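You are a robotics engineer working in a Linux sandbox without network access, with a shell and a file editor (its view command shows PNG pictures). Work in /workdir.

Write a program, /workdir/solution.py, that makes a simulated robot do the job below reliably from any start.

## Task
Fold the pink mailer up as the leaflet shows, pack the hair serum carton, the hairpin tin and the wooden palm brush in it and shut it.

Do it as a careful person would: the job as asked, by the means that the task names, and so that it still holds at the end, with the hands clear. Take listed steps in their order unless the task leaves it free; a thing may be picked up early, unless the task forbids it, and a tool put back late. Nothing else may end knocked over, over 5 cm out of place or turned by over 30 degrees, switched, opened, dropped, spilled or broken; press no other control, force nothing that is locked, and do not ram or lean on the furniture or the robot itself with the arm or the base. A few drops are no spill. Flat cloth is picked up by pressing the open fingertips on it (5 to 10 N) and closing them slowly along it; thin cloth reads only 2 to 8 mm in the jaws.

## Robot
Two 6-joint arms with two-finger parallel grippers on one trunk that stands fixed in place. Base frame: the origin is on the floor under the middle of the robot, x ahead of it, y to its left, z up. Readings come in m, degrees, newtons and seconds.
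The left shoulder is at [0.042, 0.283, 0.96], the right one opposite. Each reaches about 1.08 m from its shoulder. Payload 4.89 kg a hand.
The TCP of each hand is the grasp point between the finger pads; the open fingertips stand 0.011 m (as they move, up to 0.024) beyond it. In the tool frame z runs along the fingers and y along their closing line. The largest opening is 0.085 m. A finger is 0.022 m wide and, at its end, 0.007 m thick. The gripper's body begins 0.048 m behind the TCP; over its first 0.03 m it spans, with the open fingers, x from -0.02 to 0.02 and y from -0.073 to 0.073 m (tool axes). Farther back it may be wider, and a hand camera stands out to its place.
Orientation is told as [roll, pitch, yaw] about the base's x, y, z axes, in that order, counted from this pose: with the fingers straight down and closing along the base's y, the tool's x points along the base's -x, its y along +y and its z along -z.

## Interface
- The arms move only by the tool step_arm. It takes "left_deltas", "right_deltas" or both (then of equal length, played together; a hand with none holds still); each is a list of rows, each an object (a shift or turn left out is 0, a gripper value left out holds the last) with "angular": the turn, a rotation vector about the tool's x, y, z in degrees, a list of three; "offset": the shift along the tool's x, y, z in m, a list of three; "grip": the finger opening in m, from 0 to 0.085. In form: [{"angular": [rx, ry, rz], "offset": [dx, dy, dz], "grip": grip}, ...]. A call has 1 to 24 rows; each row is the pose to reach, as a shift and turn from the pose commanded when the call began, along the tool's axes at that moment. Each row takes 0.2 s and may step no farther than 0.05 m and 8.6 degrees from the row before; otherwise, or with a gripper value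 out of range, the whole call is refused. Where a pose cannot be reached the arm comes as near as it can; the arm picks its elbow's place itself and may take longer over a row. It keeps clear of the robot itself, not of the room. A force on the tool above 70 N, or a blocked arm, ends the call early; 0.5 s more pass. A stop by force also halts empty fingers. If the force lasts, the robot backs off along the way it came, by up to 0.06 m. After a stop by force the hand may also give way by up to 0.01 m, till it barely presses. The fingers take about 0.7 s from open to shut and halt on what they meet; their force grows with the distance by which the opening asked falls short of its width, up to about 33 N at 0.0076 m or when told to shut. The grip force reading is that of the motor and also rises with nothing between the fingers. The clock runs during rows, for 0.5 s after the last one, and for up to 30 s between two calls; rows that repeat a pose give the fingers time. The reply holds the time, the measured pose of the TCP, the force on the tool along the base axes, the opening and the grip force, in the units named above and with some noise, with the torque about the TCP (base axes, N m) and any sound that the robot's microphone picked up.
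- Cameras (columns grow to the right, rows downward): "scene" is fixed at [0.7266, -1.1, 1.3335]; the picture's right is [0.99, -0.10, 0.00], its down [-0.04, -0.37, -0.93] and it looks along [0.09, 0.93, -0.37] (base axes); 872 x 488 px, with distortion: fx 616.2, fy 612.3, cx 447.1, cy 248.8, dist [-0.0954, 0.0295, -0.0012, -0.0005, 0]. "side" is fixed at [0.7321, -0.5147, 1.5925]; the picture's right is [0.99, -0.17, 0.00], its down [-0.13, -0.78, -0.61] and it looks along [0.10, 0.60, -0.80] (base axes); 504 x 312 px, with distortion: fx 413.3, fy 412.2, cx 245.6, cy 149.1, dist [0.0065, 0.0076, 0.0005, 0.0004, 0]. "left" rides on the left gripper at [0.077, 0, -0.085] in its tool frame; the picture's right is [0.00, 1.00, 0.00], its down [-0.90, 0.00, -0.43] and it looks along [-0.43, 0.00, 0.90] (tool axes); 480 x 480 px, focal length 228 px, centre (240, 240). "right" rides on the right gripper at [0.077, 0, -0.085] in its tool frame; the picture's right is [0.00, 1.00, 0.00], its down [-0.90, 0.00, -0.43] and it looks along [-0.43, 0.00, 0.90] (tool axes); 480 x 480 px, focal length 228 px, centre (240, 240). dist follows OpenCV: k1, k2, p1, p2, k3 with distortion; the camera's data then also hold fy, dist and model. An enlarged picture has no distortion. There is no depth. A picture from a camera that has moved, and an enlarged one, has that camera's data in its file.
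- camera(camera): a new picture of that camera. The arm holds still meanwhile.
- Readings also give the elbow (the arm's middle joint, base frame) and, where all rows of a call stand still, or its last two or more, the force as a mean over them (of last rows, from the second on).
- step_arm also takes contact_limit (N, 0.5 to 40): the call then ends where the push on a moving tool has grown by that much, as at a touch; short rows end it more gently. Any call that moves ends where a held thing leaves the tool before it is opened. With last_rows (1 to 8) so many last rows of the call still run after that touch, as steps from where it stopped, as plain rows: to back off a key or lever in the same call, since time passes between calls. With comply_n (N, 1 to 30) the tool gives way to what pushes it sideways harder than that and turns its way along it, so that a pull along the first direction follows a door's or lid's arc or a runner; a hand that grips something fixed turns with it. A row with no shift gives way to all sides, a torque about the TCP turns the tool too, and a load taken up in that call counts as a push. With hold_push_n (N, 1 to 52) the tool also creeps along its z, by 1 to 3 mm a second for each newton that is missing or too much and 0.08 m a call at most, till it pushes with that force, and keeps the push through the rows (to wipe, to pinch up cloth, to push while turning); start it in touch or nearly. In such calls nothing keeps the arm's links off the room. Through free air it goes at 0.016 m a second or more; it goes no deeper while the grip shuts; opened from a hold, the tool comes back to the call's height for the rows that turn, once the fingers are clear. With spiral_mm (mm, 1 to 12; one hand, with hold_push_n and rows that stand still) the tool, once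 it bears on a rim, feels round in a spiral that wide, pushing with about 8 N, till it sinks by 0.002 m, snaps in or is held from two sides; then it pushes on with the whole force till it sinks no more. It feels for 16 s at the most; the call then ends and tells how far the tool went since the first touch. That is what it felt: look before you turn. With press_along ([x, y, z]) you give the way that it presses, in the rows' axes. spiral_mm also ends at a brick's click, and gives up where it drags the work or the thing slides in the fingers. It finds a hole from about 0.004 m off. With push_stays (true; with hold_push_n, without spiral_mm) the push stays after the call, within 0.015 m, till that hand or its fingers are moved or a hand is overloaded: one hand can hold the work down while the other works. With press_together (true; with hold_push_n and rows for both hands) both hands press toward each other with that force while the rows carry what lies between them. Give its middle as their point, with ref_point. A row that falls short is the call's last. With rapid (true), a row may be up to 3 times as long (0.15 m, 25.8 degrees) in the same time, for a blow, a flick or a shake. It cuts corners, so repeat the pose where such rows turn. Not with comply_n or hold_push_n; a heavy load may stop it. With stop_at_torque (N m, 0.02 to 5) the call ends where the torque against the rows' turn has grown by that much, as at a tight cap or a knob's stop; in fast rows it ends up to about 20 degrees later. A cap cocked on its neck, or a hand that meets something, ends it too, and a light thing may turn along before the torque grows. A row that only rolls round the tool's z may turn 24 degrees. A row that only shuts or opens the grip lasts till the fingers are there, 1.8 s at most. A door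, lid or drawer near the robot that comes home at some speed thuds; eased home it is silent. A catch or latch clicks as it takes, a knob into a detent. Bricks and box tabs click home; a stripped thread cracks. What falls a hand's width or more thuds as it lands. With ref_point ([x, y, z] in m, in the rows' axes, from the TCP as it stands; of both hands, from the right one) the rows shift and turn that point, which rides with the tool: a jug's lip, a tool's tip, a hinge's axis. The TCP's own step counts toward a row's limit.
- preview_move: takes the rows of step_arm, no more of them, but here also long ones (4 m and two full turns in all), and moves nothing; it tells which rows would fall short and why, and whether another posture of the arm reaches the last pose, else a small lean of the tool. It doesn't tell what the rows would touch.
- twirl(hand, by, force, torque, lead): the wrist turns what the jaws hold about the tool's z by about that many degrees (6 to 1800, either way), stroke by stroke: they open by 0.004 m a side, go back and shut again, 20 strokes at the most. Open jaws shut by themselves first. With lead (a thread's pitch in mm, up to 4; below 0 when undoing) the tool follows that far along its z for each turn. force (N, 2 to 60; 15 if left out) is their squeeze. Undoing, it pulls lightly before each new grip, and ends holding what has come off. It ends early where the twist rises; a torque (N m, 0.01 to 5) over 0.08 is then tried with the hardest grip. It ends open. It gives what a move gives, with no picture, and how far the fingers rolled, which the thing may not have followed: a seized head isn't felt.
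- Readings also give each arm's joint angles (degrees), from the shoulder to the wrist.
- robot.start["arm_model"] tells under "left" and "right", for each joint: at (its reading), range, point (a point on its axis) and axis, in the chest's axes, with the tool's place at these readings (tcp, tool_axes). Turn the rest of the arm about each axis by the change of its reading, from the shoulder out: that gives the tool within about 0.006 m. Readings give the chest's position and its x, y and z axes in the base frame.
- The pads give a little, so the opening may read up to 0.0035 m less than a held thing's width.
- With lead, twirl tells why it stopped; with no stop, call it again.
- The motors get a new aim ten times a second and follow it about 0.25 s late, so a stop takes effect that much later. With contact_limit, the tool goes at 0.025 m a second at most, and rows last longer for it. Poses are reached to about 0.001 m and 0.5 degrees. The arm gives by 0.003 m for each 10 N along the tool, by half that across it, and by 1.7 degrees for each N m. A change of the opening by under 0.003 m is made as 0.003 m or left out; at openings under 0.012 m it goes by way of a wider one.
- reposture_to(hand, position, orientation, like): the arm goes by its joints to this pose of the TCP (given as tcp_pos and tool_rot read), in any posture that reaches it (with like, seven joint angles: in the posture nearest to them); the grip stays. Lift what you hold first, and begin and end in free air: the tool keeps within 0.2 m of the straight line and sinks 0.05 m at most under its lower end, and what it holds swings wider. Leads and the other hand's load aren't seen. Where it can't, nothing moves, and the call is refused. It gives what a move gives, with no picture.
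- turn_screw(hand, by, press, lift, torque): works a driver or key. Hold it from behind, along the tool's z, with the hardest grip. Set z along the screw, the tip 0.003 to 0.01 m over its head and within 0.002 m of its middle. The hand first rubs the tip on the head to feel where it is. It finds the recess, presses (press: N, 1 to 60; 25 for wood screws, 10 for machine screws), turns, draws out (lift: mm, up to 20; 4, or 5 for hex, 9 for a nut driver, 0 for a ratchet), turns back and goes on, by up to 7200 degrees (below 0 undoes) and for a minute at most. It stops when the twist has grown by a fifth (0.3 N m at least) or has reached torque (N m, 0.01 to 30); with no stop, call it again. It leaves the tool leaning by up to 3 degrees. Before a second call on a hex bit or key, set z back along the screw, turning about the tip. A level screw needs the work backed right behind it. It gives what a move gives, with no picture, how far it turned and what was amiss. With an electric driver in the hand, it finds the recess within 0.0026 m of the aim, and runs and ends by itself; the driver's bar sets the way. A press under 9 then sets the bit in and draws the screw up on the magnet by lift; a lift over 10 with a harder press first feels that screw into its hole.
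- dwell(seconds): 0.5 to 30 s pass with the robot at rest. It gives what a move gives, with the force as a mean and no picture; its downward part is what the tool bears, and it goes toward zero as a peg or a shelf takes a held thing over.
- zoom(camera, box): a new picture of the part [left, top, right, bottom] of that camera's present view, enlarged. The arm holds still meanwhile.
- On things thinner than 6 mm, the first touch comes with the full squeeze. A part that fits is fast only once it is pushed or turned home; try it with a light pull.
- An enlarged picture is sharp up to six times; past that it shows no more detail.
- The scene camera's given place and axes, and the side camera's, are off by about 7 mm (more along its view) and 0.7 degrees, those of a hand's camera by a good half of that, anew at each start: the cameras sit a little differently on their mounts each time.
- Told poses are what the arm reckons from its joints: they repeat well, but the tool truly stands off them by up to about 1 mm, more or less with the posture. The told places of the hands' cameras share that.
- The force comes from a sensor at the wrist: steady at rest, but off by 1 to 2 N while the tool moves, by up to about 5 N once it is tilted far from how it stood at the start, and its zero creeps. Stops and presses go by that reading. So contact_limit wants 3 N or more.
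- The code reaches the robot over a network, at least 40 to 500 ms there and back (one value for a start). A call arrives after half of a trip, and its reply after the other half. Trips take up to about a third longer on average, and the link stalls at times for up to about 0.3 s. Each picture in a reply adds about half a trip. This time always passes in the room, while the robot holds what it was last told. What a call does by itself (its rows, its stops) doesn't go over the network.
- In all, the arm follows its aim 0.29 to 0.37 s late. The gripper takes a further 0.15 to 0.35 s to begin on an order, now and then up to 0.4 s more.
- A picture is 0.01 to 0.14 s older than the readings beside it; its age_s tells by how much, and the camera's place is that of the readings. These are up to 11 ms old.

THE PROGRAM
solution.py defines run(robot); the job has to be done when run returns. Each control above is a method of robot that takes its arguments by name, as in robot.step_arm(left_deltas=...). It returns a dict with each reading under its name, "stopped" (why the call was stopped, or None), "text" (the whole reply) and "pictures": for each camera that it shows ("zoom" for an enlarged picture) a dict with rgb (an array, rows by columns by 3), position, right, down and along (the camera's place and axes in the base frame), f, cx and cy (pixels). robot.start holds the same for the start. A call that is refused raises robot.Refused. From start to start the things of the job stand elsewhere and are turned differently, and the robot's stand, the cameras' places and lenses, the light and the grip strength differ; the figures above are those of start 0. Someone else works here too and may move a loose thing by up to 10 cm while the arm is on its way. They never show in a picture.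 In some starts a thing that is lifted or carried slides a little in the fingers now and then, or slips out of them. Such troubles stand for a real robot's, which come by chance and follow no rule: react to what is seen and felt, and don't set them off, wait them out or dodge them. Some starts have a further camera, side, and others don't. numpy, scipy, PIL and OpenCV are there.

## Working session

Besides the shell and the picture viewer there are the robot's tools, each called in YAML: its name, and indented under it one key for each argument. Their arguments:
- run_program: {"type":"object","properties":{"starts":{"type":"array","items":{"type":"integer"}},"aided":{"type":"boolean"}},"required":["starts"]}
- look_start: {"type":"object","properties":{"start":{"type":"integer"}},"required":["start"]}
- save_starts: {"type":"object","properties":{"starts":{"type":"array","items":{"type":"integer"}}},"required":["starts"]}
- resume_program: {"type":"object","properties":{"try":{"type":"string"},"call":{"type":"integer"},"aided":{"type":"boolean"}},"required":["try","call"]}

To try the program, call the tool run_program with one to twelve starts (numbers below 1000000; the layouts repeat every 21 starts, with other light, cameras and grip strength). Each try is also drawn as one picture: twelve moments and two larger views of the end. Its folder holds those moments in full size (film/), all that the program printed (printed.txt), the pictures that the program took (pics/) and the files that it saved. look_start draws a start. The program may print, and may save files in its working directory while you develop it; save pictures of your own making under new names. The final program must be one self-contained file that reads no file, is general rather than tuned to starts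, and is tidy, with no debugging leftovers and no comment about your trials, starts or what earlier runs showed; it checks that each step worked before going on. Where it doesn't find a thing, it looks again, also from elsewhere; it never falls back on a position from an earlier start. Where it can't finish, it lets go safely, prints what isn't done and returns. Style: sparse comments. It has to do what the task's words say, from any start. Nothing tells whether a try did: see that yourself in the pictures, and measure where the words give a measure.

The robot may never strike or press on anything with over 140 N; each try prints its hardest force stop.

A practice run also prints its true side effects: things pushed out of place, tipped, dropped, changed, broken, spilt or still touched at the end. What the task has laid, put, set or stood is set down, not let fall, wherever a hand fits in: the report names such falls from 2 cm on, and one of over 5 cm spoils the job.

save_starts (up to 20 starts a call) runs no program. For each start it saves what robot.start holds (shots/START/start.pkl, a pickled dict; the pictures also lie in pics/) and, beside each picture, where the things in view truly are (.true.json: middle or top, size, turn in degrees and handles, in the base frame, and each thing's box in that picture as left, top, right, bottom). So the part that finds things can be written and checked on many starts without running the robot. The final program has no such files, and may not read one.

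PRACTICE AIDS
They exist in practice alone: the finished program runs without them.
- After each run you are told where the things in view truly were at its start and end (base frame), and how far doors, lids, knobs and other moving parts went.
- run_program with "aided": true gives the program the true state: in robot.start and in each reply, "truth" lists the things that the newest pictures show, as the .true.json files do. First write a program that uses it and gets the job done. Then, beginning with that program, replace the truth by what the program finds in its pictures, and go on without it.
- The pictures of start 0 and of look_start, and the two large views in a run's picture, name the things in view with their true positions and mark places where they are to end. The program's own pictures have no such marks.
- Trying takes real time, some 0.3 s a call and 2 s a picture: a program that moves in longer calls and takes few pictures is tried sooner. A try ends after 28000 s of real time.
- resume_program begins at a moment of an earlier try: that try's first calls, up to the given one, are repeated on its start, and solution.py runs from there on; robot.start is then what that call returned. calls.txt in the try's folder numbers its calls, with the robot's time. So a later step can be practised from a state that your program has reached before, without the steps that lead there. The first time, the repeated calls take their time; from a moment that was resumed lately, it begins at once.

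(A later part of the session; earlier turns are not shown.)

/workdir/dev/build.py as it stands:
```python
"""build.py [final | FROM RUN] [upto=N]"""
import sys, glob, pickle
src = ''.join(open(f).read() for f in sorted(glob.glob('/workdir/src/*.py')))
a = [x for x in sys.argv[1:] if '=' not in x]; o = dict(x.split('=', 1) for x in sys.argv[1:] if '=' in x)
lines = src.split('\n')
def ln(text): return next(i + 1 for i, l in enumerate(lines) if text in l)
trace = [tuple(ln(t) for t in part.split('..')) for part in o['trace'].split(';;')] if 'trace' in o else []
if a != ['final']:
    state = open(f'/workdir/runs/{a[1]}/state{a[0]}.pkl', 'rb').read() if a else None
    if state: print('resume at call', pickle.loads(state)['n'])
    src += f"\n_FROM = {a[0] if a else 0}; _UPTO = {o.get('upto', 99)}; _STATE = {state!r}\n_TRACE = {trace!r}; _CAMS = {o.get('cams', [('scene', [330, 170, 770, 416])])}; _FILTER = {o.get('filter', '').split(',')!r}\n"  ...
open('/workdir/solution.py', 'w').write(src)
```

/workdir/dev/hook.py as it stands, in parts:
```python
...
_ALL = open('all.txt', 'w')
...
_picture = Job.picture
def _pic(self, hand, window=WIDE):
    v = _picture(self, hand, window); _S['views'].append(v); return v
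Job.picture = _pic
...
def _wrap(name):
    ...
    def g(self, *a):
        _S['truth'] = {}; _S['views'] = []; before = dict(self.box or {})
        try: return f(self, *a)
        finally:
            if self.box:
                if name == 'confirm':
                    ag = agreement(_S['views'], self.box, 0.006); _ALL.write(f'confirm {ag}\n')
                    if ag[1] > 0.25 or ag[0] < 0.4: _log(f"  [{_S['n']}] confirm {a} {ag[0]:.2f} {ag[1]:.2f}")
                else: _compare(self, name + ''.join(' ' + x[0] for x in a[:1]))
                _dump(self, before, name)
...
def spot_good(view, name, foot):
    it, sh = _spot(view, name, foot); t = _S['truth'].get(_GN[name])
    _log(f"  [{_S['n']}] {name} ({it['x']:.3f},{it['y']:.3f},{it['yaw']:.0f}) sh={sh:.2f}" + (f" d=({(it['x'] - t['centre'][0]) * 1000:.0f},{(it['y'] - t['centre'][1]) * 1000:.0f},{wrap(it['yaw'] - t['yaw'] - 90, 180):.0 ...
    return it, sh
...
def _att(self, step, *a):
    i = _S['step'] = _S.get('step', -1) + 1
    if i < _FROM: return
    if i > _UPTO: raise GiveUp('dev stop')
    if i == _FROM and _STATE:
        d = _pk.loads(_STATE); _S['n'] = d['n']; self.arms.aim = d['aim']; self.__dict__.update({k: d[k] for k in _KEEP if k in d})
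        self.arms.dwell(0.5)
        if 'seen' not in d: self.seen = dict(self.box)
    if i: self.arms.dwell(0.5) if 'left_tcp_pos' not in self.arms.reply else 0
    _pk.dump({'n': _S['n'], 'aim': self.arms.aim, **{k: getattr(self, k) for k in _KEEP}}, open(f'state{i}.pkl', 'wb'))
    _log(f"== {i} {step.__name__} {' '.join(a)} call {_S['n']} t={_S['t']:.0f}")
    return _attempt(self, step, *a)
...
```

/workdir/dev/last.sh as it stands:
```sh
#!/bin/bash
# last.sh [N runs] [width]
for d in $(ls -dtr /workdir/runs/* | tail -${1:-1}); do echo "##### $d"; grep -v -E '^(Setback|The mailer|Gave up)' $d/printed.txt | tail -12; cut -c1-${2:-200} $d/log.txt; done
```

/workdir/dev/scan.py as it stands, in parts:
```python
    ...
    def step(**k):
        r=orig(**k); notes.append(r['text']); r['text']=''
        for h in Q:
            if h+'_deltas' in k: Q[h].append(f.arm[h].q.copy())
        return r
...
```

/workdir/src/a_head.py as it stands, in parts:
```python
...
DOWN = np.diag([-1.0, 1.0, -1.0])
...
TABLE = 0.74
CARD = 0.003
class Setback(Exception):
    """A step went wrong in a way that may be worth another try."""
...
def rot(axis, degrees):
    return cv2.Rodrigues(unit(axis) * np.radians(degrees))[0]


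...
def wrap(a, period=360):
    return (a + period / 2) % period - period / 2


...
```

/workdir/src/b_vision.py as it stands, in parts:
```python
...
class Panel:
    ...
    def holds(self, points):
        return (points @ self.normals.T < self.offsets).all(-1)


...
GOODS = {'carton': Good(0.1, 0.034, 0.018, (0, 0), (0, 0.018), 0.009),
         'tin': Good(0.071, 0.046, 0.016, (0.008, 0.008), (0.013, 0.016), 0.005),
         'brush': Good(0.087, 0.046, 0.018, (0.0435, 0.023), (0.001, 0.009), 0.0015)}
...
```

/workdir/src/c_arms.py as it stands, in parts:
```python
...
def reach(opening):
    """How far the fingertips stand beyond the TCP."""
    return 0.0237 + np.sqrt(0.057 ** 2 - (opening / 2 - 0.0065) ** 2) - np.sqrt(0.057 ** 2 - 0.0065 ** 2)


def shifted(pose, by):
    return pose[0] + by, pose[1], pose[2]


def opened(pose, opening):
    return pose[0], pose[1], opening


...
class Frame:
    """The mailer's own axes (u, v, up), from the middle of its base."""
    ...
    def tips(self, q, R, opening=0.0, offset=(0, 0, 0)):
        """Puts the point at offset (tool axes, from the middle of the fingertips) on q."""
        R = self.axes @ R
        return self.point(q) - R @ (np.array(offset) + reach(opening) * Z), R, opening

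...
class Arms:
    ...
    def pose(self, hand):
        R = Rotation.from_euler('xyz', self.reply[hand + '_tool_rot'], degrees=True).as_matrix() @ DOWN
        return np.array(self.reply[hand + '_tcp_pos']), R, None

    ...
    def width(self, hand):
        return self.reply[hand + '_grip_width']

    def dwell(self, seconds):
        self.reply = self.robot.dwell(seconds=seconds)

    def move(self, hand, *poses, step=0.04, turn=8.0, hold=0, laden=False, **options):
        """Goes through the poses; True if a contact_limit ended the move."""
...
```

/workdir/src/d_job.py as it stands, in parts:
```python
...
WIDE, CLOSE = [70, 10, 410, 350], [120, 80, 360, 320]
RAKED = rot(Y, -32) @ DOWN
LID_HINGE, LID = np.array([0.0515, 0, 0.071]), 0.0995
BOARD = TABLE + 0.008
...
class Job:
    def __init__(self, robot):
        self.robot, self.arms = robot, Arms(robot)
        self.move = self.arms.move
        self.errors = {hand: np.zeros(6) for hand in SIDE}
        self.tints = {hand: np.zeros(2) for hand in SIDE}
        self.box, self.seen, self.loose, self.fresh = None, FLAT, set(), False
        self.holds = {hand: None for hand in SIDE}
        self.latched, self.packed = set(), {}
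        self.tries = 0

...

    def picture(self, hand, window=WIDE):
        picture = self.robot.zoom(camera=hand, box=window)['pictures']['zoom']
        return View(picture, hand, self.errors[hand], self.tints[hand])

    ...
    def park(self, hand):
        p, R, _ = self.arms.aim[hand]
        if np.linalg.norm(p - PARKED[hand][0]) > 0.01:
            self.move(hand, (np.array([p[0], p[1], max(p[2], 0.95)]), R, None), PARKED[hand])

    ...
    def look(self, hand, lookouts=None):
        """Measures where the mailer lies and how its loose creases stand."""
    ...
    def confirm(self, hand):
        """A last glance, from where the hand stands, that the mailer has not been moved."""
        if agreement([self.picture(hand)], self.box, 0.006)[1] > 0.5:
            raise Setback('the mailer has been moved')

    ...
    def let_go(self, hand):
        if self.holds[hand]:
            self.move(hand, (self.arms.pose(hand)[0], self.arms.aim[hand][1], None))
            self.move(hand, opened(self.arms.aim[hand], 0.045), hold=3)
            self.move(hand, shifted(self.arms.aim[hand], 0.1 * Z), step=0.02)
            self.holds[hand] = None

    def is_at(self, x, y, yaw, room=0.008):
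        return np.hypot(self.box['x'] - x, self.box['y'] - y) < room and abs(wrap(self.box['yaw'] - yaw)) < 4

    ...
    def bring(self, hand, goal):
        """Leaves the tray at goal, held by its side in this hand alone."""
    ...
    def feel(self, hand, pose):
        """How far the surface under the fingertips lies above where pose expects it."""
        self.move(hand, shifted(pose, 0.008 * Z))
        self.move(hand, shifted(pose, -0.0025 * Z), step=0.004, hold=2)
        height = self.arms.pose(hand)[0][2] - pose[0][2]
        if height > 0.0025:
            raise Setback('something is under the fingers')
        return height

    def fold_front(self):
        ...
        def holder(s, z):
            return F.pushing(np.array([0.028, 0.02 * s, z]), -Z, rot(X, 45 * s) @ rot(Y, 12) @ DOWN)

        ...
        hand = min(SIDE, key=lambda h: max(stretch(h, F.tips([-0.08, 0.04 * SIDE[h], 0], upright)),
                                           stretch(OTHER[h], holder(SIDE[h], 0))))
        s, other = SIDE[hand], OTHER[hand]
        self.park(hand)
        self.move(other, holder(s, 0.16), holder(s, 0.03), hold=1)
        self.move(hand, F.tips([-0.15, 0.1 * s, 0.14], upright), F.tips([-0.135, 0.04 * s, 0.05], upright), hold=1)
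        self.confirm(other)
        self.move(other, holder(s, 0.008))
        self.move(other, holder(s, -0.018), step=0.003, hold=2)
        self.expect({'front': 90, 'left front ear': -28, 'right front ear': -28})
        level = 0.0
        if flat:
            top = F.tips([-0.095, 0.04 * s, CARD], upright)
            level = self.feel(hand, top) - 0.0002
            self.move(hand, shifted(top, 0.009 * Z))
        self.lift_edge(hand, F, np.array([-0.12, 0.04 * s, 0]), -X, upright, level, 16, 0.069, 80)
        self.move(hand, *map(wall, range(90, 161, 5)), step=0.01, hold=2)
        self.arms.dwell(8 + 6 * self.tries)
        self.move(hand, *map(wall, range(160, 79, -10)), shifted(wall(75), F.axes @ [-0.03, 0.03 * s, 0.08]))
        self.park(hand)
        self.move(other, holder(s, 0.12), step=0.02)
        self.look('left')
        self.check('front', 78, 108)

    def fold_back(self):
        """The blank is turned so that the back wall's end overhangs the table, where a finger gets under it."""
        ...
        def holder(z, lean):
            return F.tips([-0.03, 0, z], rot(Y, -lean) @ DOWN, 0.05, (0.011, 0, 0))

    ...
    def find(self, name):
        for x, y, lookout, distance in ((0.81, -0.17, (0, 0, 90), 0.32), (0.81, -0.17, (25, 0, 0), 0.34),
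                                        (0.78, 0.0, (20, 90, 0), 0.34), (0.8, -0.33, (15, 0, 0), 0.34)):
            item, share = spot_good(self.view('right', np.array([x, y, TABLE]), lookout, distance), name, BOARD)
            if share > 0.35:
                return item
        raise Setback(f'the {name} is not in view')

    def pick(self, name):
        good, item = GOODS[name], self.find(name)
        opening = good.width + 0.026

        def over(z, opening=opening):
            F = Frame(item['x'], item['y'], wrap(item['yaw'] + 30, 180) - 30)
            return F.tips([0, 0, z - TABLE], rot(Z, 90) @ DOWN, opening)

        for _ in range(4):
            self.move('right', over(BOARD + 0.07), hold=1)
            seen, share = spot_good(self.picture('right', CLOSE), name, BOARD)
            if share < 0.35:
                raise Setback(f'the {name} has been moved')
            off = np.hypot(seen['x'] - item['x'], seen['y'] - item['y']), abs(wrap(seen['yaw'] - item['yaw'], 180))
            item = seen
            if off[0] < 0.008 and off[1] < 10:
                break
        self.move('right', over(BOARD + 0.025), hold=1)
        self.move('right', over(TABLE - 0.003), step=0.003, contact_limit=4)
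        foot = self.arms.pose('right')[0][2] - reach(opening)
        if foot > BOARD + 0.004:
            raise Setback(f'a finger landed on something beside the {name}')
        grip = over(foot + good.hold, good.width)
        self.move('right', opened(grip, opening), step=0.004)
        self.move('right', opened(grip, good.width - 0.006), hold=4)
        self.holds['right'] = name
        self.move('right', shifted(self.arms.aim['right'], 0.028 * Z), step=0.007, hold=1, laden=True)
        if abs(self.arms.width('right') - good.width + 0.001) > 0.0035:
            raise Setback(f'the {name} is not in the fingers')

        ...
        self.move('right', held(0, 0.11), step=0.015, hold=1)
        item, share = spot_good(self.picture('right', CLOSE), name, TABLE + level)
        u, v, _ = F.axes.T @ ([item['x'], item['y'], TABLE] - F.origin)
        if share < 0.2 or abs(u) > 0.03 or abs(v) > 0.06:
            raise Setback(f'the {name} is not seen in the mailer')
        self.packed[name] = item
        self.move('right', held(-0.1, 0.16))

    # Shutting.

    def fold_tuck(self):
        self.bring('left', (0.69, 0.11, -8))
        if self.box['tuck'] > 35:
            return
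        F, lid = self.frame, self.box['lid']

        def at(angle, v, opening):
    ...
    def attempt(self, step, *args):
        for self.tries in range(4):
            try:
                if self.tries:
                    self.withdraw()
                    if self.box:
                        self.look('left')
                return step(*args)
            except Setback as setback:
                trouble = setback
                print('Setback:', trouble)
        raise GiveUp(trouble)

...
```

View /workdir/runs/041_start27/film.png

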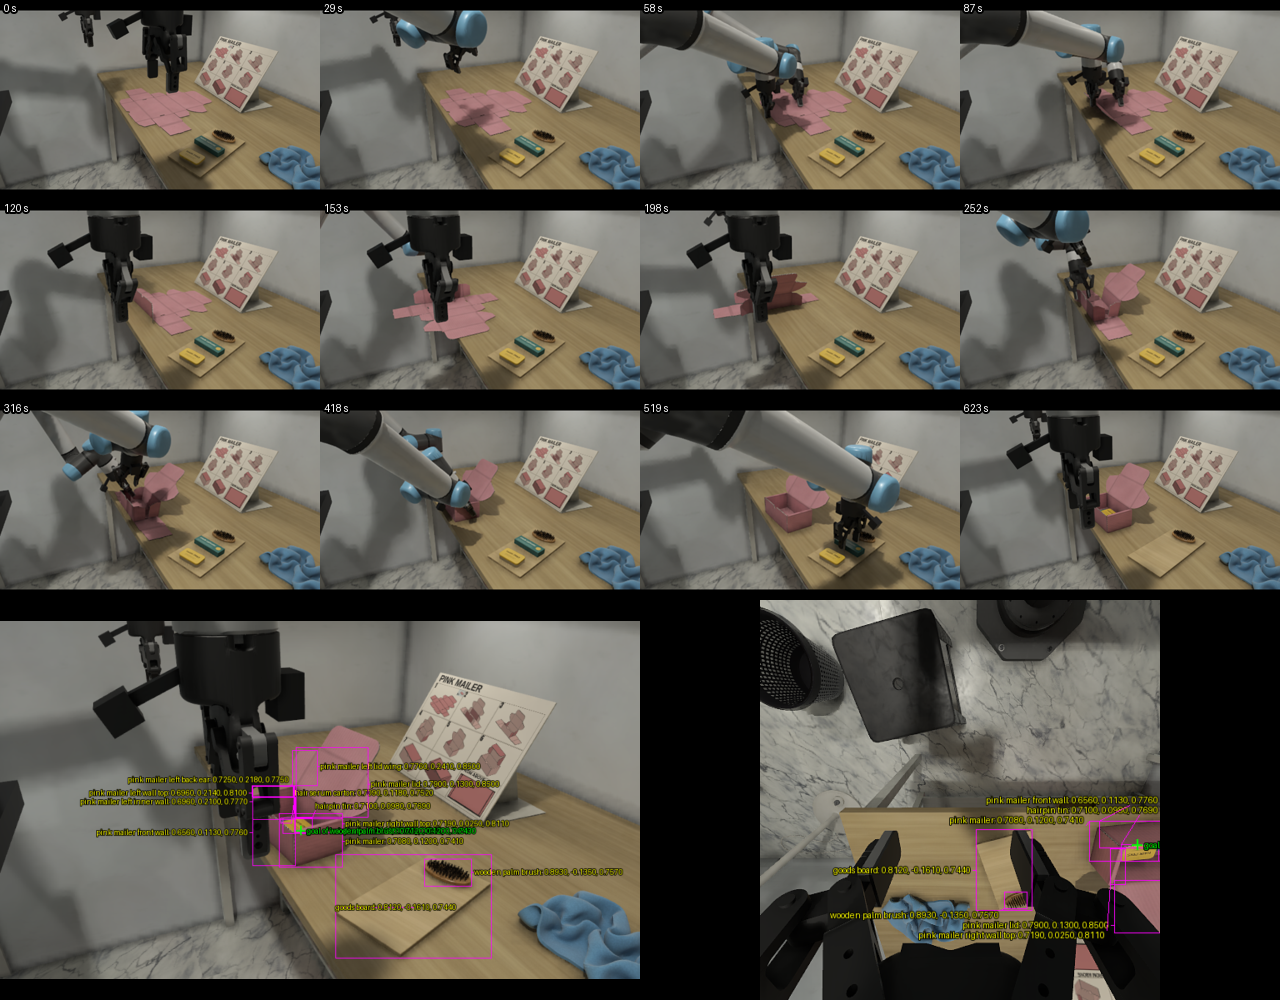

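```bash
cd /workdir && for r in runs/041*; do echo $r $(grep "^confirm" $r/all.txt | sed -E 's/np.float64//g; s/confirm \(\(?([0-9.]{3,4})[0-9]*\)?, \(?([0-9.]{3,4}).*/\1|\2/' | tr '\n' ' '); done; grep -n "self.move(hand, over, step=0.02)" solution.py; L=$(grep -n "self.move(hand, over, step=0.02)" solution.py | cut -d: -f1); for r in runs/041*; do grep -h "grasp:$L" $r/all.txt | sed -E 's/.*F=(\[[^]]*\]).*/\1/' | tr '\n' ' '; echo; done; for r in runs/041*; do echo $r; grep -E "^\s+\[[0-9]+\] (carton|tin|brush)" $r/log.txt | awk 'NR%3==1{printf "%s %s; ", $2,$3}'; echo; grep -c "lift_edge:694" $r/all.txt; done
```

```text
runs/041_start24 0.88|0.01 0.91|0.00 0.93|0.01 0.87|0.04 0.88|0.03 0.87|0.05 0.87|0.0 0.85|0.01 0.83|0.02 0.89|0.02 0.87|0.05 0.94|0.01
runs/041_start25 0.89|0.00 0.86|0.01 0.93|0.01 0.88|0.03 0.88|0.05 0.87|0.05 0.84|0.0 0.80|0.03 0.79|0.03 0.87|0.04 0.86|0.05 0.95|0.01
runs/041_start27 0.90|0.0 0.91|0.00 0.93|0.01 0.87|0.04 0.91|0.01 0.88|0.04 0.87|0.0
runs/041_start28 0.90|0.00 0.90|0.00 0.92|0.02 0.89|0.01 0.92|0.01 0.89|0.02 0.87|0.0 0.87|0.0 0.84|0.02 0.88|0.03 0.88|0.05 0.93|0.02
runs/041_start29 0.88|0.01 0.89|0.01 0.93|0.00 0.87|0.04 0.92|0.01 0.85|0.06 0.87|0.0 0.82|0.0 0.85|0.0 0.89|0.02 0.84|0.08 0.94|0.01
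runs/041_start31 0.90|0.00 0.90|0.00 0.94|0.00 0.89|0.02 0.93|0.00 0.86|0.05 0.87|0.0 0.86|0.0 0.78|0.08 0.87|0.04 0.87|0.06 0.95|0.01
615:        self.move(hand, over, step=0.02)
[0 0 0] [ 0 -1  0] [ 1 -3  0] [1 0 0] [1 0 2] [1 0 0] 
[0 0 0] [-2 -2  2] [ 0 -1  0] [ 2  1 -2] [ 1 -2 -1] [ 2  2 -2] 
[0 0 1] [0 1 0] [0 0 1] [-1 -1  1] 
[-1  1  1] [0 1 2] [0 2 0] [1 0 1] [-2  0  1] [2 1 0] 
[0 0 0] [0 1 0] [0 0 2] [-1  1  0] [2 0 1] [-1  1  0] 
[ 0  0 -1] [ 2  0 -1] [0 0 0] [-2 -2  0] [1 3 0] [-1 -1  0] 
runs/041_start24
carton (0.816,-0.172,-10); tin (0.732,-0.164,-3); brush (0.898,-0.181,0); 
4
runs/041_start25
carton (0.843,-0.165,-15); tin (0.760,-0.151,-8); brush (0.925,-0.183,-7); 
5
runs/041_start27
carton (0.812,-0.161,14); tin (0.732,-0.188,21); tin (0.757,-0.173,21); 
4
runs/041_start28
carton (0.797,-0.180,-13); tin (0.714,-0.168,-5); brush (0.880,-0.192,-4); 
4
runs/041_start29
carton (0.783,-0.192,-9); tin (0.699,-0.186,-1); brush (0.866,-0.199,1); 
6
runs/041_start31
carton (0.811,-0.168,-2); tin (0.727,-0.172,6); brush (0.896,-0.165,8); 
5
```

```bash
cd /workdir && sed -n '688,697p' solution.py | cut -c1-110; for r in runs/041*; do echo $r; grep -h "lift_edge:69[24]" $r/all.txt | sed -E 's/^ *\[([0-9]+)\] lift_edge:([0-9]+) (.) F=(\[[^]]*\]) w=[0-9.]+ z=([0-9.]+)(.{0,12}).*/\1:\2\3\4z\5\6/' | awk '/:694/{print prev " -> " $0} {prev=$0}'; done
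```

```text
            self.move(hand, clear, at(0, 0.007, level), at(0, 0.003, level), step=0.01, hold=2)
            rest = self.arms.force(hand)
            if not self.arms.press(hand, way, rest, 3, 0.011):
                break
            self.arms.press(hand, way, rest, force + more, 0.014)
            gap = (at(0, 0, level)[0] - self.arms.aim[hand][0]) @ way
            self.move(hand, *(at(t, gap * np.interp(t, [20, 55], [1, 0]), level + 0.92 * radius * sind(t))
                              for t in range(4, 49, 4)), hold=3)
            risen = (rest - self.arms.force(hand)) @ way > 2
            self.move(hand, at(0, 0.007, 0.046), step=0.01)
runs/041_start24
34:692r[-18  -2   4]z24.8   -> 35:694r[ 0 -1 -1]z71.5  
44:692r[-22  -4   4]z24.8   -> 45:694r[-3  0 -2]z70.1  
156:692r[  0 -15   6]z24.8   -> 157:694r[ -3 -10   7]z73.6  
192:692l[0 9 2]z23.9   -> 193:694l[-1  8  6]z74.3  
runs/041_start25
34:692r[-17 -10   4]z23.8   -> 35:694r[1 0 0]z70.1  
44:692r[-21 -10   6]z23.8   -> 45:694r[-3 -2 -2]z68.9  
163:692r[  0 -12   2]z23.8   -> 164:694r[-1 -7  4]z72.8  
205:692l[ 0 10  0]z27.4   -> 206:694l[0 0 0]z73.3  
213:692l[-1 14  0]z26.9   -> 214:694l[-1  6  4]z75.3  
runs/041_start27
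34:692r[-18  -4   4]z24.2   -> 35:694r[0 0 0]z70.7  
44:692r[-21  -5   4]z24.3   -> 45:694r[-4  0 -1]z70.6  
162:692r[  0 -14   5]z24.3   -> 163:694r[-2 -9  6]z72.3  
201:692l[-1 12  1]z24.0   -> 202:694l[0 7 5]z73.2  
runs/041_start28
33:692r[-16  -7   6]z23.9   -> 34:694r[0 0 0]z70.3  
42:692r[-18  -7   6]z24.0   -> 43:694r[-3 -1 -1]z69.4  
154:692r[  0 -12   5]z24.0   -> 155:694r[-2 -9  8]z72.4  
196:692l[ 1 13  2]z24.3   -> 197:694l[0 8 6]z74.1  
runs/041_start29
33:692r[-16  -2   4]z23.9   -> 34:694r[0 0 0]z70.9  
43:692r[-22  -2   5]z24.0   -> 44:694r[-4  0 -1]z69.9  
160:692r[ -1 -12   3]z23.8   -> 161:694r[-1 -9  8]z73.0  
199:692l[-1 13  1]z24.8   -> 200:694l[-1  4  1]z70.9  
209:692l[-2 15  3]z24.9   -> 210:694l[ 0  2 -1]z70.2  
219:692l[-4 18  5]z25.3   -> 220:694l[-1  2  0]z70.5  
runs/041_start31
32:692l[-16  11   6]z23.5   -> 33:694l[-7  7  2]z70.1  
150:692r[ -2 -14   5]z23.5   -> 151:694r[-1 -3  2]z69.7  
158:692r[ -1 -17   5]z23.5   -> 159:694r[-1 -2  0]z69.4  
167:692r[ -1 -20   6]z23.5   -> 168:694r[ 0 -2  0]z68.8  
209:692l[-1 14 -1]z23.9   -> 210:694l[0 8 4]z72.9  
```

```bash
cd /workdir && python3 dev/build.py 1 041_start24 upto=1 "trace=self.move(hand, *(at(t, gap * np.interp..risen = (rest" "filter=front" "cams=[('right',[0,0,480,480])]"
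```

```text
resume at call 18
```

resume_program:
  try: "041_start24"
  call: 18
  aided: true

```text
start 24: the program ran to its end; ended at 146 s after 87 calls; force stops 0; side effects: none; picture: runs/042_start24/film.png
truly, at the start (base frame, m): pink mailer middle [0.777, 0.216, 0.741], turned -96.0 degrees; hair serum carton middle [0.814, -0.171, 0.757], turned -100.0 degrees; pink mailer inside top [0.781, 0.216, 0.743], turned -96.0 degrees; hairpin tin middle [0.729, -0.163, 0.756], turned -93.0 degrees; wooden palm brush middle [0.899, -0.18, 0.757], turned -90.0 degrees; goods board middle [0.814, -0.171, 0.744], turned -96.0 degrees; pink mailer front wall middle [0.692, 0.225, 0.741], turned to 0.0 degrees (shut 90.0, open 0.0); pink mailer left front ear middle [0.705, 0.342, 0.741], turned to -0.0 degrees (shut 90.0, open 0.0); pink mailer right front ear middle [0.681, 0.108, 0.741], turned to -0.0 degrees (shut 90.0, open 0.0); pink mailer right inner wall middle [0.757, 0.01, 0.741], turned to -0.0 degrees (shut 90.0, open 0.0); pink mailer left outer wall middle [0.79, 0.349, 0.741], turned to -0.0 degrees (shut 90.0, open 0.0); pink mailer right outer wall middle [0.764, 0.084, 0.741], turned to -0.0 degrees (shut 90.0, open 0.0); pink mailer right wall top middle [0.76, 0.046, 0.741], turned to -0.0 degrees (shut 90.0, open 0.0); pink mailer left wall top middle [0.794, 0.386, 0.741], turned to -0.0 degrees (shut 90.0, open 0.0)
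truly, at the end (base frame, m): pink mailer middle [0.781, 0.217, 0.742], turned -95.0 degrees; hair serum carton middle [0.814, -0.171, 0.757], turned -100.0 degrees; pink mailer inside top [0.785, 0.217, 0.743], turned -95.0 degrees; hairpin tin middle [0.729, -0.163, 0.756], turned -93.0 degrees; wooden palm brush middle [0.899, -0.18, 0.757], turned -90.0 degrees; pink mailer left front ear middle [0.731, 0.338, 0.774], turned to -23.7 degrees (shut 90.0, open 0.0); pink mailer front wall middle [0.729, 0.222, 0.776], turned to 89.7 degrees (shut 90.0, open 0.0); pink mailer left wall top middle [0.796, 0.387, 0.742], turned to -0.0 degrees (shut 90.0, open 0.0); pink mailer left inner wall middle [0.8, 0.424, 0.742], turned to -0.0 degrees (shut 90.0, open 0.0); pink mailer left outer wall middle [0.793, 0.349, 0.742], turned to 0.0 degrees (shut 90.0, open 0.0); goods board middle [0.814, -0.171, 0.744], turned -96.0 degrees; pink mailer right front ear middle [0.709, 0.107, 0.774], turned to -23.7 degrees (shut 90.0, open 0.0)
truly, parts that move: pink mailer front wall turns from 90 (shut) to 0 (open) degrees: 0 at the start, 0 to 151.7 on the way, 89.7 at the end; pink mailer left front ear turns from 90 (shut) to 0 (open) degrees: -0 at the start, -46.5 to -0 on the way, -23.7 at the end; pink mailer right front ear turns from 90 (shut) to 0 (open) degrees: -0 at the start, -46.5 to -0 on the way, -23.7 at the end; pink mailer right inner wall turns from 90 (shut) to 0 (open) degrees: -0 at the start, -0 to -0 on the way, -0 at the end; pink mailer left outer wall turns from 90 (shut) to 0 (open) degrees: -0 at the start, -0 to -0 on the way, 0 at the end; pink mailer right outer wall turns from 90 (shut) to 0 (open) degrees: -0 at the start, -0 to 0.1 on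 the way, 0 at the end; pink mailer right wall top turns from 90 (shut) to 0 (open) degrees: -0 at the start, -0 to -0 on the way, -0 at the end; pink mailer left wall top turns from 90 (shut) to 0 (open) degrees: -0 at the start, -0 to -0 on the way, -0 at the end
Gave up (dev stop). Not done: the back wall, the right ears, the left ears, the right side, the left side, packing the carton, packing the tin, packing the brush, the left wing, the tuck, the right wing, shutting the lid
```

```bash
cd /workdir && dev/last.sh 1 130 | sed -E 's/ lfe=.*m=/ m=/'
```

```text
##### /workdir/runs/042_start24
== 1 fold_front  call 19 t=35
   [36] lift_edge:694 r F=[-17  -1  -2] w=0.0 z=26.5   | fr=1.2 m=[782. 217. 741.]
   [38] lift_edge:694 r F=[-16  -1  -1] w=0.0 z=30.9   | fr=5.2 m=[782. 217. 741.]
   [40] lift_edge:694 r F=[-16  -1  -1] w=0.0 z=35.3   | fr=8.7 m=[782. 217. 741.]
   [42] lift_edge:694 r F=[-17  -1   0] w=0.0 z=39.9   | fr=12.6 m=[782. 217. 741.]
   [44] lift_edge:694 r F=[-18  -2   0] w=0.0 z=44.4   | fr=16.4 m=[782. 217. 741.]
   [46] lift_edge:694 r F=[-16  -2   0] w=0.0 z=49.9   | fr=21.2 m=[783. 217. 741.]
   [48] lift_edge:694 r F=[ 0 -2 -1] w=0.0 z=53.9   | fr=4.3 m=[783. 217. 741.]
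   [50] lift_edge:694 r F=[ 0  0 -1] w=0.0 z=57.7   | fr=4.3 m=[783. 217. 741.]
   [52] lift_edge:694 r F=[-1 -1 -1] w=0.0 z=61.5   | fr=4.3 m=[783. 217. 741.]
   [54] lift_edge:694 r F=[ 0  0 -1] w=0.0 z=65.5   | fr=4.3 m=[783. 217. 741.]
   [56] lift_edge:694 r F=[0 0 0] w=0.0 z=68.2   | fr=4.3 m=[783. 217. 741.]
   [58] lift_edge:694 r F=[ 0 -1  0] w=0.0 z=71.3   | fr=4.3 m=[783. 217. 741.]
   [70] lift_edge:694 r F=[-22  -1   0] w=0.0 z=26.6   | fr=5.7 m=[783. 217. 741.]
   [72] lift_edge:694 r F=[-21  -3   1] w=0.0 z=30.6   | fr=9.1 m=[783. 217. 741.]
   [74] lift_edge:694 r F=[-22  -3   1] w=0.0 z=35.8   | fr=13.5 m=[784. 217. 741.]
   [76] lift_edge:694 r F=[-20  -3   2] w=0.0 z=40.8   | fr=17.9 m=[784. 217. 741.]
   [78] lift_edge:694 r F=[-20  -2   2] w=0.0 z=45.4   | fr=21.9 m=[784. 217. 741.]
   [80] lift_edge:694 r F=[-16  -2   2] w=0.0 z=49.6   | fr=25.7 m=[784. 217. 741.]
   [82] lift_edge:694 r F=[-14  -3   2] w=0.0 z=53.4   | fr=29.3 m=[784. 217. 741.]
   [84] lift_edge:694 r F=[-10  -1   1] w=0.0 z=57.0   | fr=33.0 m=[784. 217. 741.]
   [86] lift_edge:694 r F=[-6 -1 -1] w=0.0 z=60.5   | fr=36.3 m=[784. 217. 741.]
   [88] lift_edge:694 r F=[-4  0 -2] w=0.0 z=63.5   | fr=39.1 m=[784. 217. 741.]
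   [90] lift_edge:694 r F=[-3  0 -2] w=0.0 z=66.9   | fr=41.1 m=[784. 217. 741.]
   [92] lift_edge:694 r F=[-4 -1 -1] w=0.0 z=70.0   | fr=44.2 m=[784. 217. 741.]
  [104] look l (0.782,0.217,-6) ag=0.96/2 d=(0.6,-0.3,-0.6) fr=90/90 lfe=-24/-24 rfe=-23/-24
>>> Gave up (dev stop). Not done: the back wall, the right ears, the left ears, the right side, the left side, packing the carton,
```

```bash
cd /workdir && grep -h -E "\[(19[5-9]|20[0-9]|21[0-6])\]" runs/041_start25/all.txt | cut -c1-100; grep -A2 "== 6" runs/041_start25/log.txt | cut -c1-150; echo; grep -h -E "\[(14[5-9]|15[0-9]|16[0-9]|170)\]" runs/041_start31/all.txt | cut -c1-70
```

```text
   [196] look:587 l F=[ 2  2 -2] w=84.7 z=317.4  
   [198] fold_side:850 l F=[0 0 0] w=0.0 z=106.3  
   [199] feel:704 l F=[0 0 0] w=0.0 z=34.9  
   [200] feel:705 l F=[-1  0  1] w=0.0 z=24.2  
   [201] lift_edge:688 l F=[0 0 0] w=0.0 z=26.9  
   [202] lift_edge:690 l F=[0 2 0] w=0.0 z=27.0  
   [203] lift_edge:690 l F=[0 6 0] w=0.0 z=27.1  
   [204] lift_edge:692 l F=[0 8 0] w=0.0 z=27.0  
   [205] lift_edge:692 l F=[ 0 10  0] w=0.0 z=27.4  
   [206] lift_edge:694 l F=[0 0 0] w=0.0 z=73.3  
   [207] lift_edge:697 l F=[0 0 0] w=0.0 z=72.7  
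   [208] lift_edge:688 l F=[0 0 0] w=0.0 z=26.2  
   [209] lift_edge:690 l F=[0 1 0] w=0.0 z=26.5  
   [210] lift_edge:690 l F=[0 5 0] w=0.0 z=26.9  
   [211] lift_edge:692 l F=[-1  9  0] w=0.0 z=27.2  
   [212] lift_edge:692 l F=[-1 12  0] w=0.0 z=27.1  
   [213] lift_edge:692 l F=[-1 14  0] w=0.0 z=26.9  
   [214] lift_edge:694 l F=[-1  6  4] w=0.0 z=75.3  
   [215] lift_edge:697 l F=[0 0 0] w=0.0 z=72.4  
   [216] lift_edge:700 l F=[0 2 1] w=0.0 z=72.1  
== 6 fold_side left call 193 t=407
  [197] look l (0.704,0.211,1) ag=0.85/2 d=(1.0,-0.6,-0.0) li=-38/-36 lfe=90/88 lbe=85/82
   [235] latch:888 l F=[ 0  2 19] w=9.6 z=37.6  heard: click

   [145] feel:704 r F=[0 0 0] w=0.0 z=30.2  
   [146] feel:705 r F=[-2 -1  6] w=0.0 z=23.5  
   [147] lift_edge:688 r F=[ 0 -2  3] w=0.0 z=23.2  
   [148] lift_edge:690 r F=[ 0 -6  4] w=0.0 z=23.4  
   [149] lift_edge:692 r F=[ -1 -11   5] w=0.0 z=23.5  
   [150] lift_edge:692 r F=[ -2 -14   5] w=0.0 z=23.5  
   [151] lift_edge:694 r F=[-1 -3  2] w=0.0 z=69.7  
   [152] lift_edge:697 r F=[0 0 0] w=0.0 z=68.8  
   [153] lift_edge:688 r F=[ 0 -3  4] w=0.0 z=23.6  
   [154] lift_edge:690 r F=[-2 -3  5] w=0.0 z=23.4  
   [155] lift_edge:690 r F=[-1 -3  5] w=0.0 z=23.3  
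   [156] lift_edge:690 r F=[-1 -6  5] w=0.0 z=23.2  
   [157] lift_edge:692 r F=[ -2 -15   6] w=0.0 z=23.3  
   [158] lift_edge:692 r F=[ -1 -17   5] w=0.0 z=23.5  
   [159] lift_edge:694 r F=[-1 -2  0] w=0.0 z=69.4  
   [160] lift_edge:697 r F=[0 0 0] w=0.0 z=68.5  
   [161] lift_edge:688 r F=[-2 -2  3] w=0.0 z=23.4  
   [162] lift_edge:690 r F=[-1 -3  4] w=0.0 z=23.3  
   [163] lift_edge:690 r F=[-1 -3  4] w=0.0 z=23.4  
   [164] lift_edge:690 r F=[ 0 -5  5] w=0.0 z=23.3  
   [165] lift_edge:690 r F=[-1 -9  6] w=0.0 z=23.4  
   [166] lift_edge:692 r F=[ -2 -16   6] w=0.0 z=23.2  
   [167] lift_edge:692 r F=[ -1 -20   6] w=0.0 z=23.5  
   [168] lift_edge:694 r F=[ 0 -2  0] w=0.0 z=68.8  
   [169] lift_edge:697 r F=[0 0 0] w=0.0 z=68.1  
   [170] lift_edge:700 r F=[ 0 -3  0] w=0.0 z=68.7  
```

```bash
cd /workdir && python3 - <<'E'
p='src/c_arms.py'; s=open(p).read()
s=s.replace('''    def dwell(self, seconds):
''','''    def settle(self, hand):
        """At rest in free air the hand is where it is aimed; stops and releases let the two drift apart."""
        if np.linalg.norm(self.pose(hand)[0] - self.aim[hand][0]) > 0.001:
            self.aim[hand] = self.pose(hand)

    def dwell(self, seconds):
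''')
open(p,'w').write(s)

p='src/d_job.py'; s=open(p).read()
def rep(a,b,n=1):
    global s
    assert s.count(a)==n,(a,s.count(a))
    s=s.replace(a,b)
rep('''    def picture(self, hand, window=WIDE):
''','''    def picture(self, hand, window=WIDE):
        self.arms.settle(hand)
''')
rep("self.box, 0.006)[1] > 0.5:","self.box, 0.006)[1] > 0.25:")
rep('''        self.move(hand, over, step=0.02)
        self.move(hand, shut, hold=4)
''','''        if self.move(hand, over, step=0.005, contact_limit=12):
            raise Setback(f'the {hand} hand landed on the mailer')
        self.move(hand, shut, hold=4)
''')
rep('''        self.move(hand, shifted(pose, 0.008 * Z))
''','''        self.move(hand, shifted(pose, 0.008 * Z), hold=1)
        self.arms.settle(hand)
''')
rep('''        self.move(other, holder(s, -0.018), step=0.003, hold=2)
''','''        self.move(other, holder(s, -0.018), step=0.003, hold=2)
        self.confirm(hand)
''')
rep("upright, level, 16, 0.069, 80)","upright, level, 17, 0.069, 80)")
rep('''        if self.holds[hand]:
            self.move(hand, (self.arms.pose(hand)[0], self.arms.aim[hand][1], None))
''','''        if self.holds[hand] in GOODS:
            self.put_back()
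        elif self.holds[hand]:
            self.move(hand, (self.arms.pose(hand)[0], self.arms.aim[hand][1], None))
''')
a=s.index("    def pick(self, name):"); b=s.index("    # Shutting.")
s=s[:a]+'''    def has_good(self):
        return abs(self.arms.width('right') - GOODS[self.holds['right']].width + 0.001) < 0.0035

    def pick(self, name):
        good, item = GOODS[name], self.find(name)
        opening = good.width + 0.026

        def over(z, opening=opening):
            F = Frame(item['x'], item['y'], wrap(item['yaw'] + 30, 180) - 30)
            return F.tips([0, 0, z - TABLE], ACROSS, opening)

        def sight(foot):
            seen, share = spot_good(self.picture('right', CLOSE), name, foot)
            if share < 0.3:
                raise Setback(f'the {name} has been moved')
            off = np.hypot(seen['x'] - item['x'], seen['y'] - item['y'])
            return seen, off < 0.009 and abs(wrap(seen['yaw'] - item['yaw'], 180)) < 14

        for _ in range(4):
            self.move('right', over(BOARD + 0.07), hold=1)
            item, same = sight(BOARD)
            if same:
                break
        self.move('right', over(BOARD + 0.025), hold=1)
        self.move('right', over(TABLE - 0.003), step=0.003, contact_limit=4)
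        foot = self.arms.pose('right')[0][2] - reach(opening)
        if foot > BOARD + 0.004:
            raise Setback(f'a finger landed on something beside the {name}')
        self.taken = over(foot + good.hold, good.width)
        self.move('right', opened(self.taken, opening), step=0.004, hold=1)
        if not sight(foot)[1]:
            raise Setback(f'the {name} has been moved')
        self.move('right', opened(self.taken, good.width - 0.006), hold=4)
        self.holds['right'] = name
        self.move('right', shifted(self.arms.aim['right'], 0.028 * Z), step=0.007, hold=1, laden=True)
        if not self.has_good():
            raise Setback(f'the {name} is not in the fingers')

    def put_back(self):
        """Whatever is still between the fingers is set down where it was taken."""
        width, (p, R, _), home = GOODS[self.holds['right']].width, self.arms.aim['right'], opened(self.taken, None)
        if self.arms.width('right') > width - 0.0045:
            if np.linalg.norm((p - home[0])[:2]) > 0.01:
                self.move('right', (p + (home[0][2] + 0.09 - p[2]) * Z, R, None), shifted(home, 0.09 * Z), laden=True)
            self.move('right', shifted(home, 0.025 * Z), step=0.012, hold=1, laden=True)
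            self.move('right', home, step=0.003, contact_limit=3, laden=True)
            self.move('right', opened(self.arms.aim['right'], self.arms.width('right') + 0.016), hold=4)
        self.holds['right'] = None

    def look_inside(self, name, level):
        """Where the good lies in the tray, as (u, v, turn); None if it isn't there."""
        F = self.frame
        self.move('right', F.tips([0, 0, 0.11], ACROSS, 0.085), hold=2)
        item, share = spot_good(self.picture('right'), name, TABLE + level)
        u, v, _ = F.axes.T @ ([item['x'], item['y'], TABLE] - F.origin)
        if share > 0.2 and abs(u) < 0.045 and abs(v) < 0.1:
            return u, v, wrap(item['yaw'] - F.yaw, 180)

    def nudge(self, u, v):
        """Shut fingertips press on the good that lies at (u, v) and slide it to the tray's middle."""
        F, R = self.frame, ACROSS if abs(u) < 0.012 else DOWN
        at = np.array([np.clip(u, -0.025, 0.025), np.clip(v, -0.06, 0.06), 0])
        self.move('right', F.tips(at + 0.11 * Z, R), F.tips(at + 0.085 * Z, R), hold=3)
        self.move('right', F.tips(at + 0.012 * Z, R), step=0.004, contact_limit=5)
        self.move('right', shifted(self.arms.aim['right'], F.axes @ [-u, -v, 0]), step=0.004, hold=1)
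        self.move('right', shifted(self.arms.aim['right'], 0.1 * Z), step=0.02)

    def pack(self, name):
        """The open hand fits in at the middle only, so the goods are stacked there."""
        good, goal = GOODS[name], (0.71, 0.12, 8)
        if not self.is_at(*goal, 0.03):
            self.bring('left', goal)
        if self.holds['left'] or self.holds['right']:
            self.let_go('left')
            self.let_go('right')
            self.look('right')
        F, level = self.frame, CARD + sum(GOODS[other].height for other in self.packed)

        def held(v, z):
            return opened(F.tips([0, v, z + good.hold], ACROSS, good.width), None)

        if not (self.tries and self.look_inside(name, level)):
            self.pick(name)
            self.move('right', held(-0.19, 0.036), held(-0.17, 0.088), held(0, 0.088), step=0.02, hold=1, laden=True)
            self.confirm('right')
            lowest = max(level - 0.003, 0.022 - good.hold)
            self.move('right', held(0, lowest + 0.018), step=0.005, contact_limit=5, laden=True)
            self.move('right', held(0, lowest), step=0.002, contact_limit=3, laden=True)
            if self.arms.pose('right')[0][2] > held(0, lowest + 0.02)[0][2]:
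                raise Setback(f'the {name} met something on its way in')
            self.move('right', opened(self.arms.aim['right'], good.width + 0.005), hold=4)
            self.holds['right'] = None
            self.move('right', held(0, 0.11), step=0.015)
        for room in ((0.012, 0.022), (0.012, 0.022), (0.02, 0.03)):
            lies = self.look_inside(name, level)
            if not lies:
                raise Setback(f'the {name} is not seen in the mailer')
            if (np.abs(lies[:2]) < room).all():
                self.packed.append(name)
                return self.move('right', held(-0.1, 0.16))
            self.nudge(*lies[:2])
        raise Setback(f'the {name} does not lie in the middle')

'''+s[b:]
rep("self.latched, self.packed = set(), {}","self.latched, self.packed, self.taken = set(), [], None")
rep("RAKED = rot(Y, -32) @ DOWN\n","RAKED, ACROSS = rot(Y, -32) @ DOWN, rot(Z, 90) @ DOWN\n")
rep('''                        self.look('left')
                return step(*args)
            except Setback as setback:''','''                        self.look('left')
                        self.park('left')
                return step(*args)
            except (Setback, self.robot.Refused) as setback:''')
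rep("for self.tries in range(4):","for self.tries in range(5):")
open(p,'w').write(s)

p='dev/hook.py'; s=open(p).read()
rep('''def _pic(self, hand, window=WIDE):
''','''_settle = Arms.settle
def _set(self, hand):
    d = (self.pose(hand)[0] - self.aim[hand][0]) * 1000; a = Rotation.from_matrix(self.pose(hand)[1] @ self.aim[hand][1].T).as_rotvec(degrees=True)
    _ALL.write(f'drift {hand[0]} {np.round(d, 1)} {np.linalg.norm(d):.1f} {np.linalg.norm(a):.2f}\\n'); _settle(self, hand)
Arms.settle = _set
def _pic(self, hand, window=WIDE):
''')
rep("if ag[1] > 0.25 or ag[0] < 0.4","if ag[1] > 0.13 or ag[0] < 0.4")
rep("        if 'seen' not in d:","        self.packed = list(self.packed)\n        if 'seen' not in d:")
open(p,'w').write(s)
E
python3 dev/build.py; sed -n 1,200p dev/dry.py | head -70
```

```text
"""Kinematic dry run of src on a layout: dry.py START [dx dy dyaw] ; env UPTO, V"""
import sys, os, glob; sys.path.insert(0, '/workdir/dev')
from fake import Fake, np
def dry(n, d=(0, 0, 0), upto=99, verbose=False, frm=0):
    ns = {}; exec(''.join(open(f).read() for f in sorted(glob.glob('/workdir/src/*.py'))), ns)
    f = Fake(n); T = {t['name']: t for t in f.start['truth']}; m = T['pink mailer']; Job = ns['Job']; Arms = ns['Arms']; notes = {}
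    true = {**ns['FLAT'], 'x': m['centre'][0] + d[0], 'y': m['centre'][1] + d[1], 'yaw': ns['wrap'](m['yaw'] + 90, 180) + d[2]}
    G = {'carton': 'hair serum carton', 'tin': 'hairpin tin', 'brush': 'wooden palm brush'}
    step = f.step_arm
    def step_arm(**k):
        h = 'left' if 'left_deltas' in k else 'right'; prev = np.zeros(3); pr = ns['Rotation'].identity()
        for row in k[h + '_deltas']:
            r_ = ns['Rotation'].from_rotvec(row['angular'], degrees=True)
            assert np.linalg.norm(row['offset'] - prev) < 0.05 and np.degrees((pr.inv() * r_).magnitude()) < 8.6
            prev = np.array(row['offset']); pr = r_
        r = step(**k); fr = sys._getframe(1)
        while fr.f_code.co_name in ('move', 'view', 'park', 'grasp'): fr = fr.f_back
        where = f'{fr.f_code.co_name}:{fr.f_lineno}<{fr.f_back.f_code.co_name} {h[0]}'
        if r['text'] or verbose: notes.setdefault(where, r['text'] + str(np.delete(r[h + '_joint angles'], 2).astype(int)))
        r['text'] = 'heard: click'; r[h + '_grip_width'] = max(f.g[h], 0.009) + (0.005 if job.holds[h] in G else 0)
        if fr.f_code.co_name == 'lift_edge' and len(k[h + '_deltas']) == 3: r[h + '_ft_force'] = list(job.frame.axes @ fr.f_locals['out'] * 20)
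        return r
    f.step_arm = step_arm
    class V:
        camera = 'x'
    Job.picture = lambda s, *a: V()
    ns.update(search=lambda v, b, *a: dict(true), overlap=lambda *a: 1e6, refind=lambda v, b, *a: dict(b), agreement=lambda *a: (1, 0), fit=lambda v, b, *a: b)
    Job.calibrate = lambda s, v, b: b
    def spot(view, name, foot):
        if job.holds['right'] is None and abs(foot - 0.748) > 1e-6: return {'x': job.box['x'], 'y': job.box['y'], 'yaw': 0}, 1
        t = T[G[name]]; return {'x': t['centre'][0], 'y': t['centre'][1], 'z': foot, 'yaw': ns['wrap'](t['yaw'] + 90, 180)}, 1
    ns['spot_good'] = spot
    job = Job(f)
    for st in job.steps()[:upto + 1]:
        st[1](*st[2:])
    job.withdraw()
    return notes, f.t
if __name__ == '__main__':
    notes, t = dry(int(sys.argv[1]), [float(x) for x in sys.argv[2:5]] or (0, 0, 0), int(os.environ.get('UPTO', 99)), 'V' in os.environ)
    for k, v in notes.items(): print(k, v)
    print('time', round(t))
```

```bash
cd /workdir && python3 dev/build.py 7 041_start27 upto=9
```

```text
resume at call 225
```

resume_program:
  try: "041_start27"
  call: 225
  aided: true

```text
start 27: the program ran to its end; ended at 637 s after 87 calls; force stops 0; side effects: none; picture: runs/043_start27/film.png
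truly, at the start (base frame, m): pink mailer middle [0.77, 0.209, 0.741], turned -87.0 degrees; hair serum carton middle [0.812, -0.161, 0.757], turned -76.0 degrees; pink mailer inside top [0.774, 0.209, 0.743], turned -87.0 degrees; hairpin tin middle [0.732, -0.187, 0.756], turned -69.0 degrees; wooden palm brush middle [0.893, -0.135, 0.757], turned -66.0 degrees; pink mailer left front ear middle [0.679, 0.322, 0.741], turned to -0.0 degrees (shut 90.0, open 0.0); pink mailer front wall middle [0.684, 0.205, 0.741], turned to 0.0 degrees (shut 90.0, open 0.0); pink mailer left outer wall middle [0.763, 0.342, 0.741], turned to -0.0 degrees (shut 90.0, open 0.0); pink mailer left wall top middle [0.761, 0.38, 0.741], turned to -0.0 degrees (shut 90.0, open 0.0); goods board middle [0.812, -0.161, 0.744], turned -72.0 degrees; pink mailer right front ear middle [0.691, 0.087, 0.741], turned to -0.0 degrees (shut 90.0, open 0.0); pink mailer left inner wall middle [0.759, 0.417, 0.741], turned to -0.0 degrees (shut 90.0, open 0.0); pink mailer left back ear middle [0.848, 0.331, 0.741], turned to 0.0 degrees (shut 90.0, open 0.0); pink mailer right outer wall middle [0.777, 0.076, 0.741], turned to -0.0 degrees (shut 90.0, open 0.0); pink mailer right inner wall middle [0.78, 0.002, 0.741], turned to -0.0 degrees (shut 90.0, open 0.0); pink mailer back wall middle [0.856, 0.214, 0.741], turned to -0.0 degrees (shut 90.0, open 0.0)
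truly, at the end (base frame, m): pink mailer middle [0.711, 0.122, 0.741], turned -83.0 degrees; hair serum carton middle [0.713, 0.121, 0.752], turned -83.0 degrees; pink mailer inside top [0.715, 0.122, 0.743], turned -83.0 degrees; hairpin tin middle [0.711, 0.121, 0.769], turned -83.0 degrees; wooden palm brush middle [0.71, 0.12, 0.786], turned -83.0 degrees; pink mailer left wall top middle [0.7, 0.216, 0.81], turned to 92.1 degrees (shut 90.0, open 0.0); pink mailer left front ear middle [0.671, 0.212, 0.775], turned to 89.4 degrees (shut 90.0, open 0.0); pink mailer left lid wing middle [0.78, 0.243, 0.85], turned to 0.0 degrees (shut 90.0, open 0.0); pink mailer left outer wall middle [0.699, 0.219, 0.776], turned to 89.6 degrees (shut 90.0, open 0.0); pink mailer left inner wall middle [0.7, 0.212, 0.777], turned to 87.3 degrees (shut 90.0, open 0.0); pink mailer left back ear middle [0.729, 0.22, 0.775], turned to 89.4 degrees (shut 90.0, open 0.0); pink mailer front wall middle [0.66, 0.115, 0.776], turned to 89.2 degrees (shut 90.0, open 0.0); goods board middle [0.812, -0.161, 0.744], turned -72.0 degrees; pink mailer lid middle [0.794, 0.132, 0.85], turned to -35.9 degrees (shut 90.0, open 0.0); pink mailer right wall top middle [0.723, 0.027, 0.811], turned to 87.9 degrees (shut 90.0, open 0.0)
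truly, parts that move: pink mailer left front ear turns from 90 (shut) to 0 (open) degrees: -0 at the start, -44.2 to 157.1 on the way, 89.4 at the end; pink mailer front wall turns from 90 (shut) to 0 (open) degrees: 0 at the start, 0 to 151.1 on the way, 89.2 at the end; pink mailer left outer wall turns from 90 (shut) to 0 (open) degrees: -0 at the start, -0.1 to 90.4 on the way, 89.6 at the end; pink mailer left wall top turns from 90 (shut) to 0 (open) degrees: -0 at the start, -0 to 94.6 on the way, 92.1 at the end; pink mailer right front ear turns from 90 (shut) to 0 (open) degrees: -0 at the start, -44.2 to 158.3 on the way, 89.4 at the end; pink mailer left inner wall turns from 90 (shut) to 0 (open) degrees: -0 at the start, -0 to 133.6 on the way, 87.3 at the end; pink mailer left back ear turns from 90 (shut) to 0 (open) degrees: 0 at the start, -51.5 to 151.8 on the way, 89.4 at the end; pink mailer right outer wall turns from 90 (shut) to 0 (open) degrees: -0 at the start, -0.6 to 90.5 on the way, 89.6 at the end
Setback: a finger landed on something beside the tin
Gave up (dev stop). Not done: the left wing, the tuck, the right wing, shutting the lid
```

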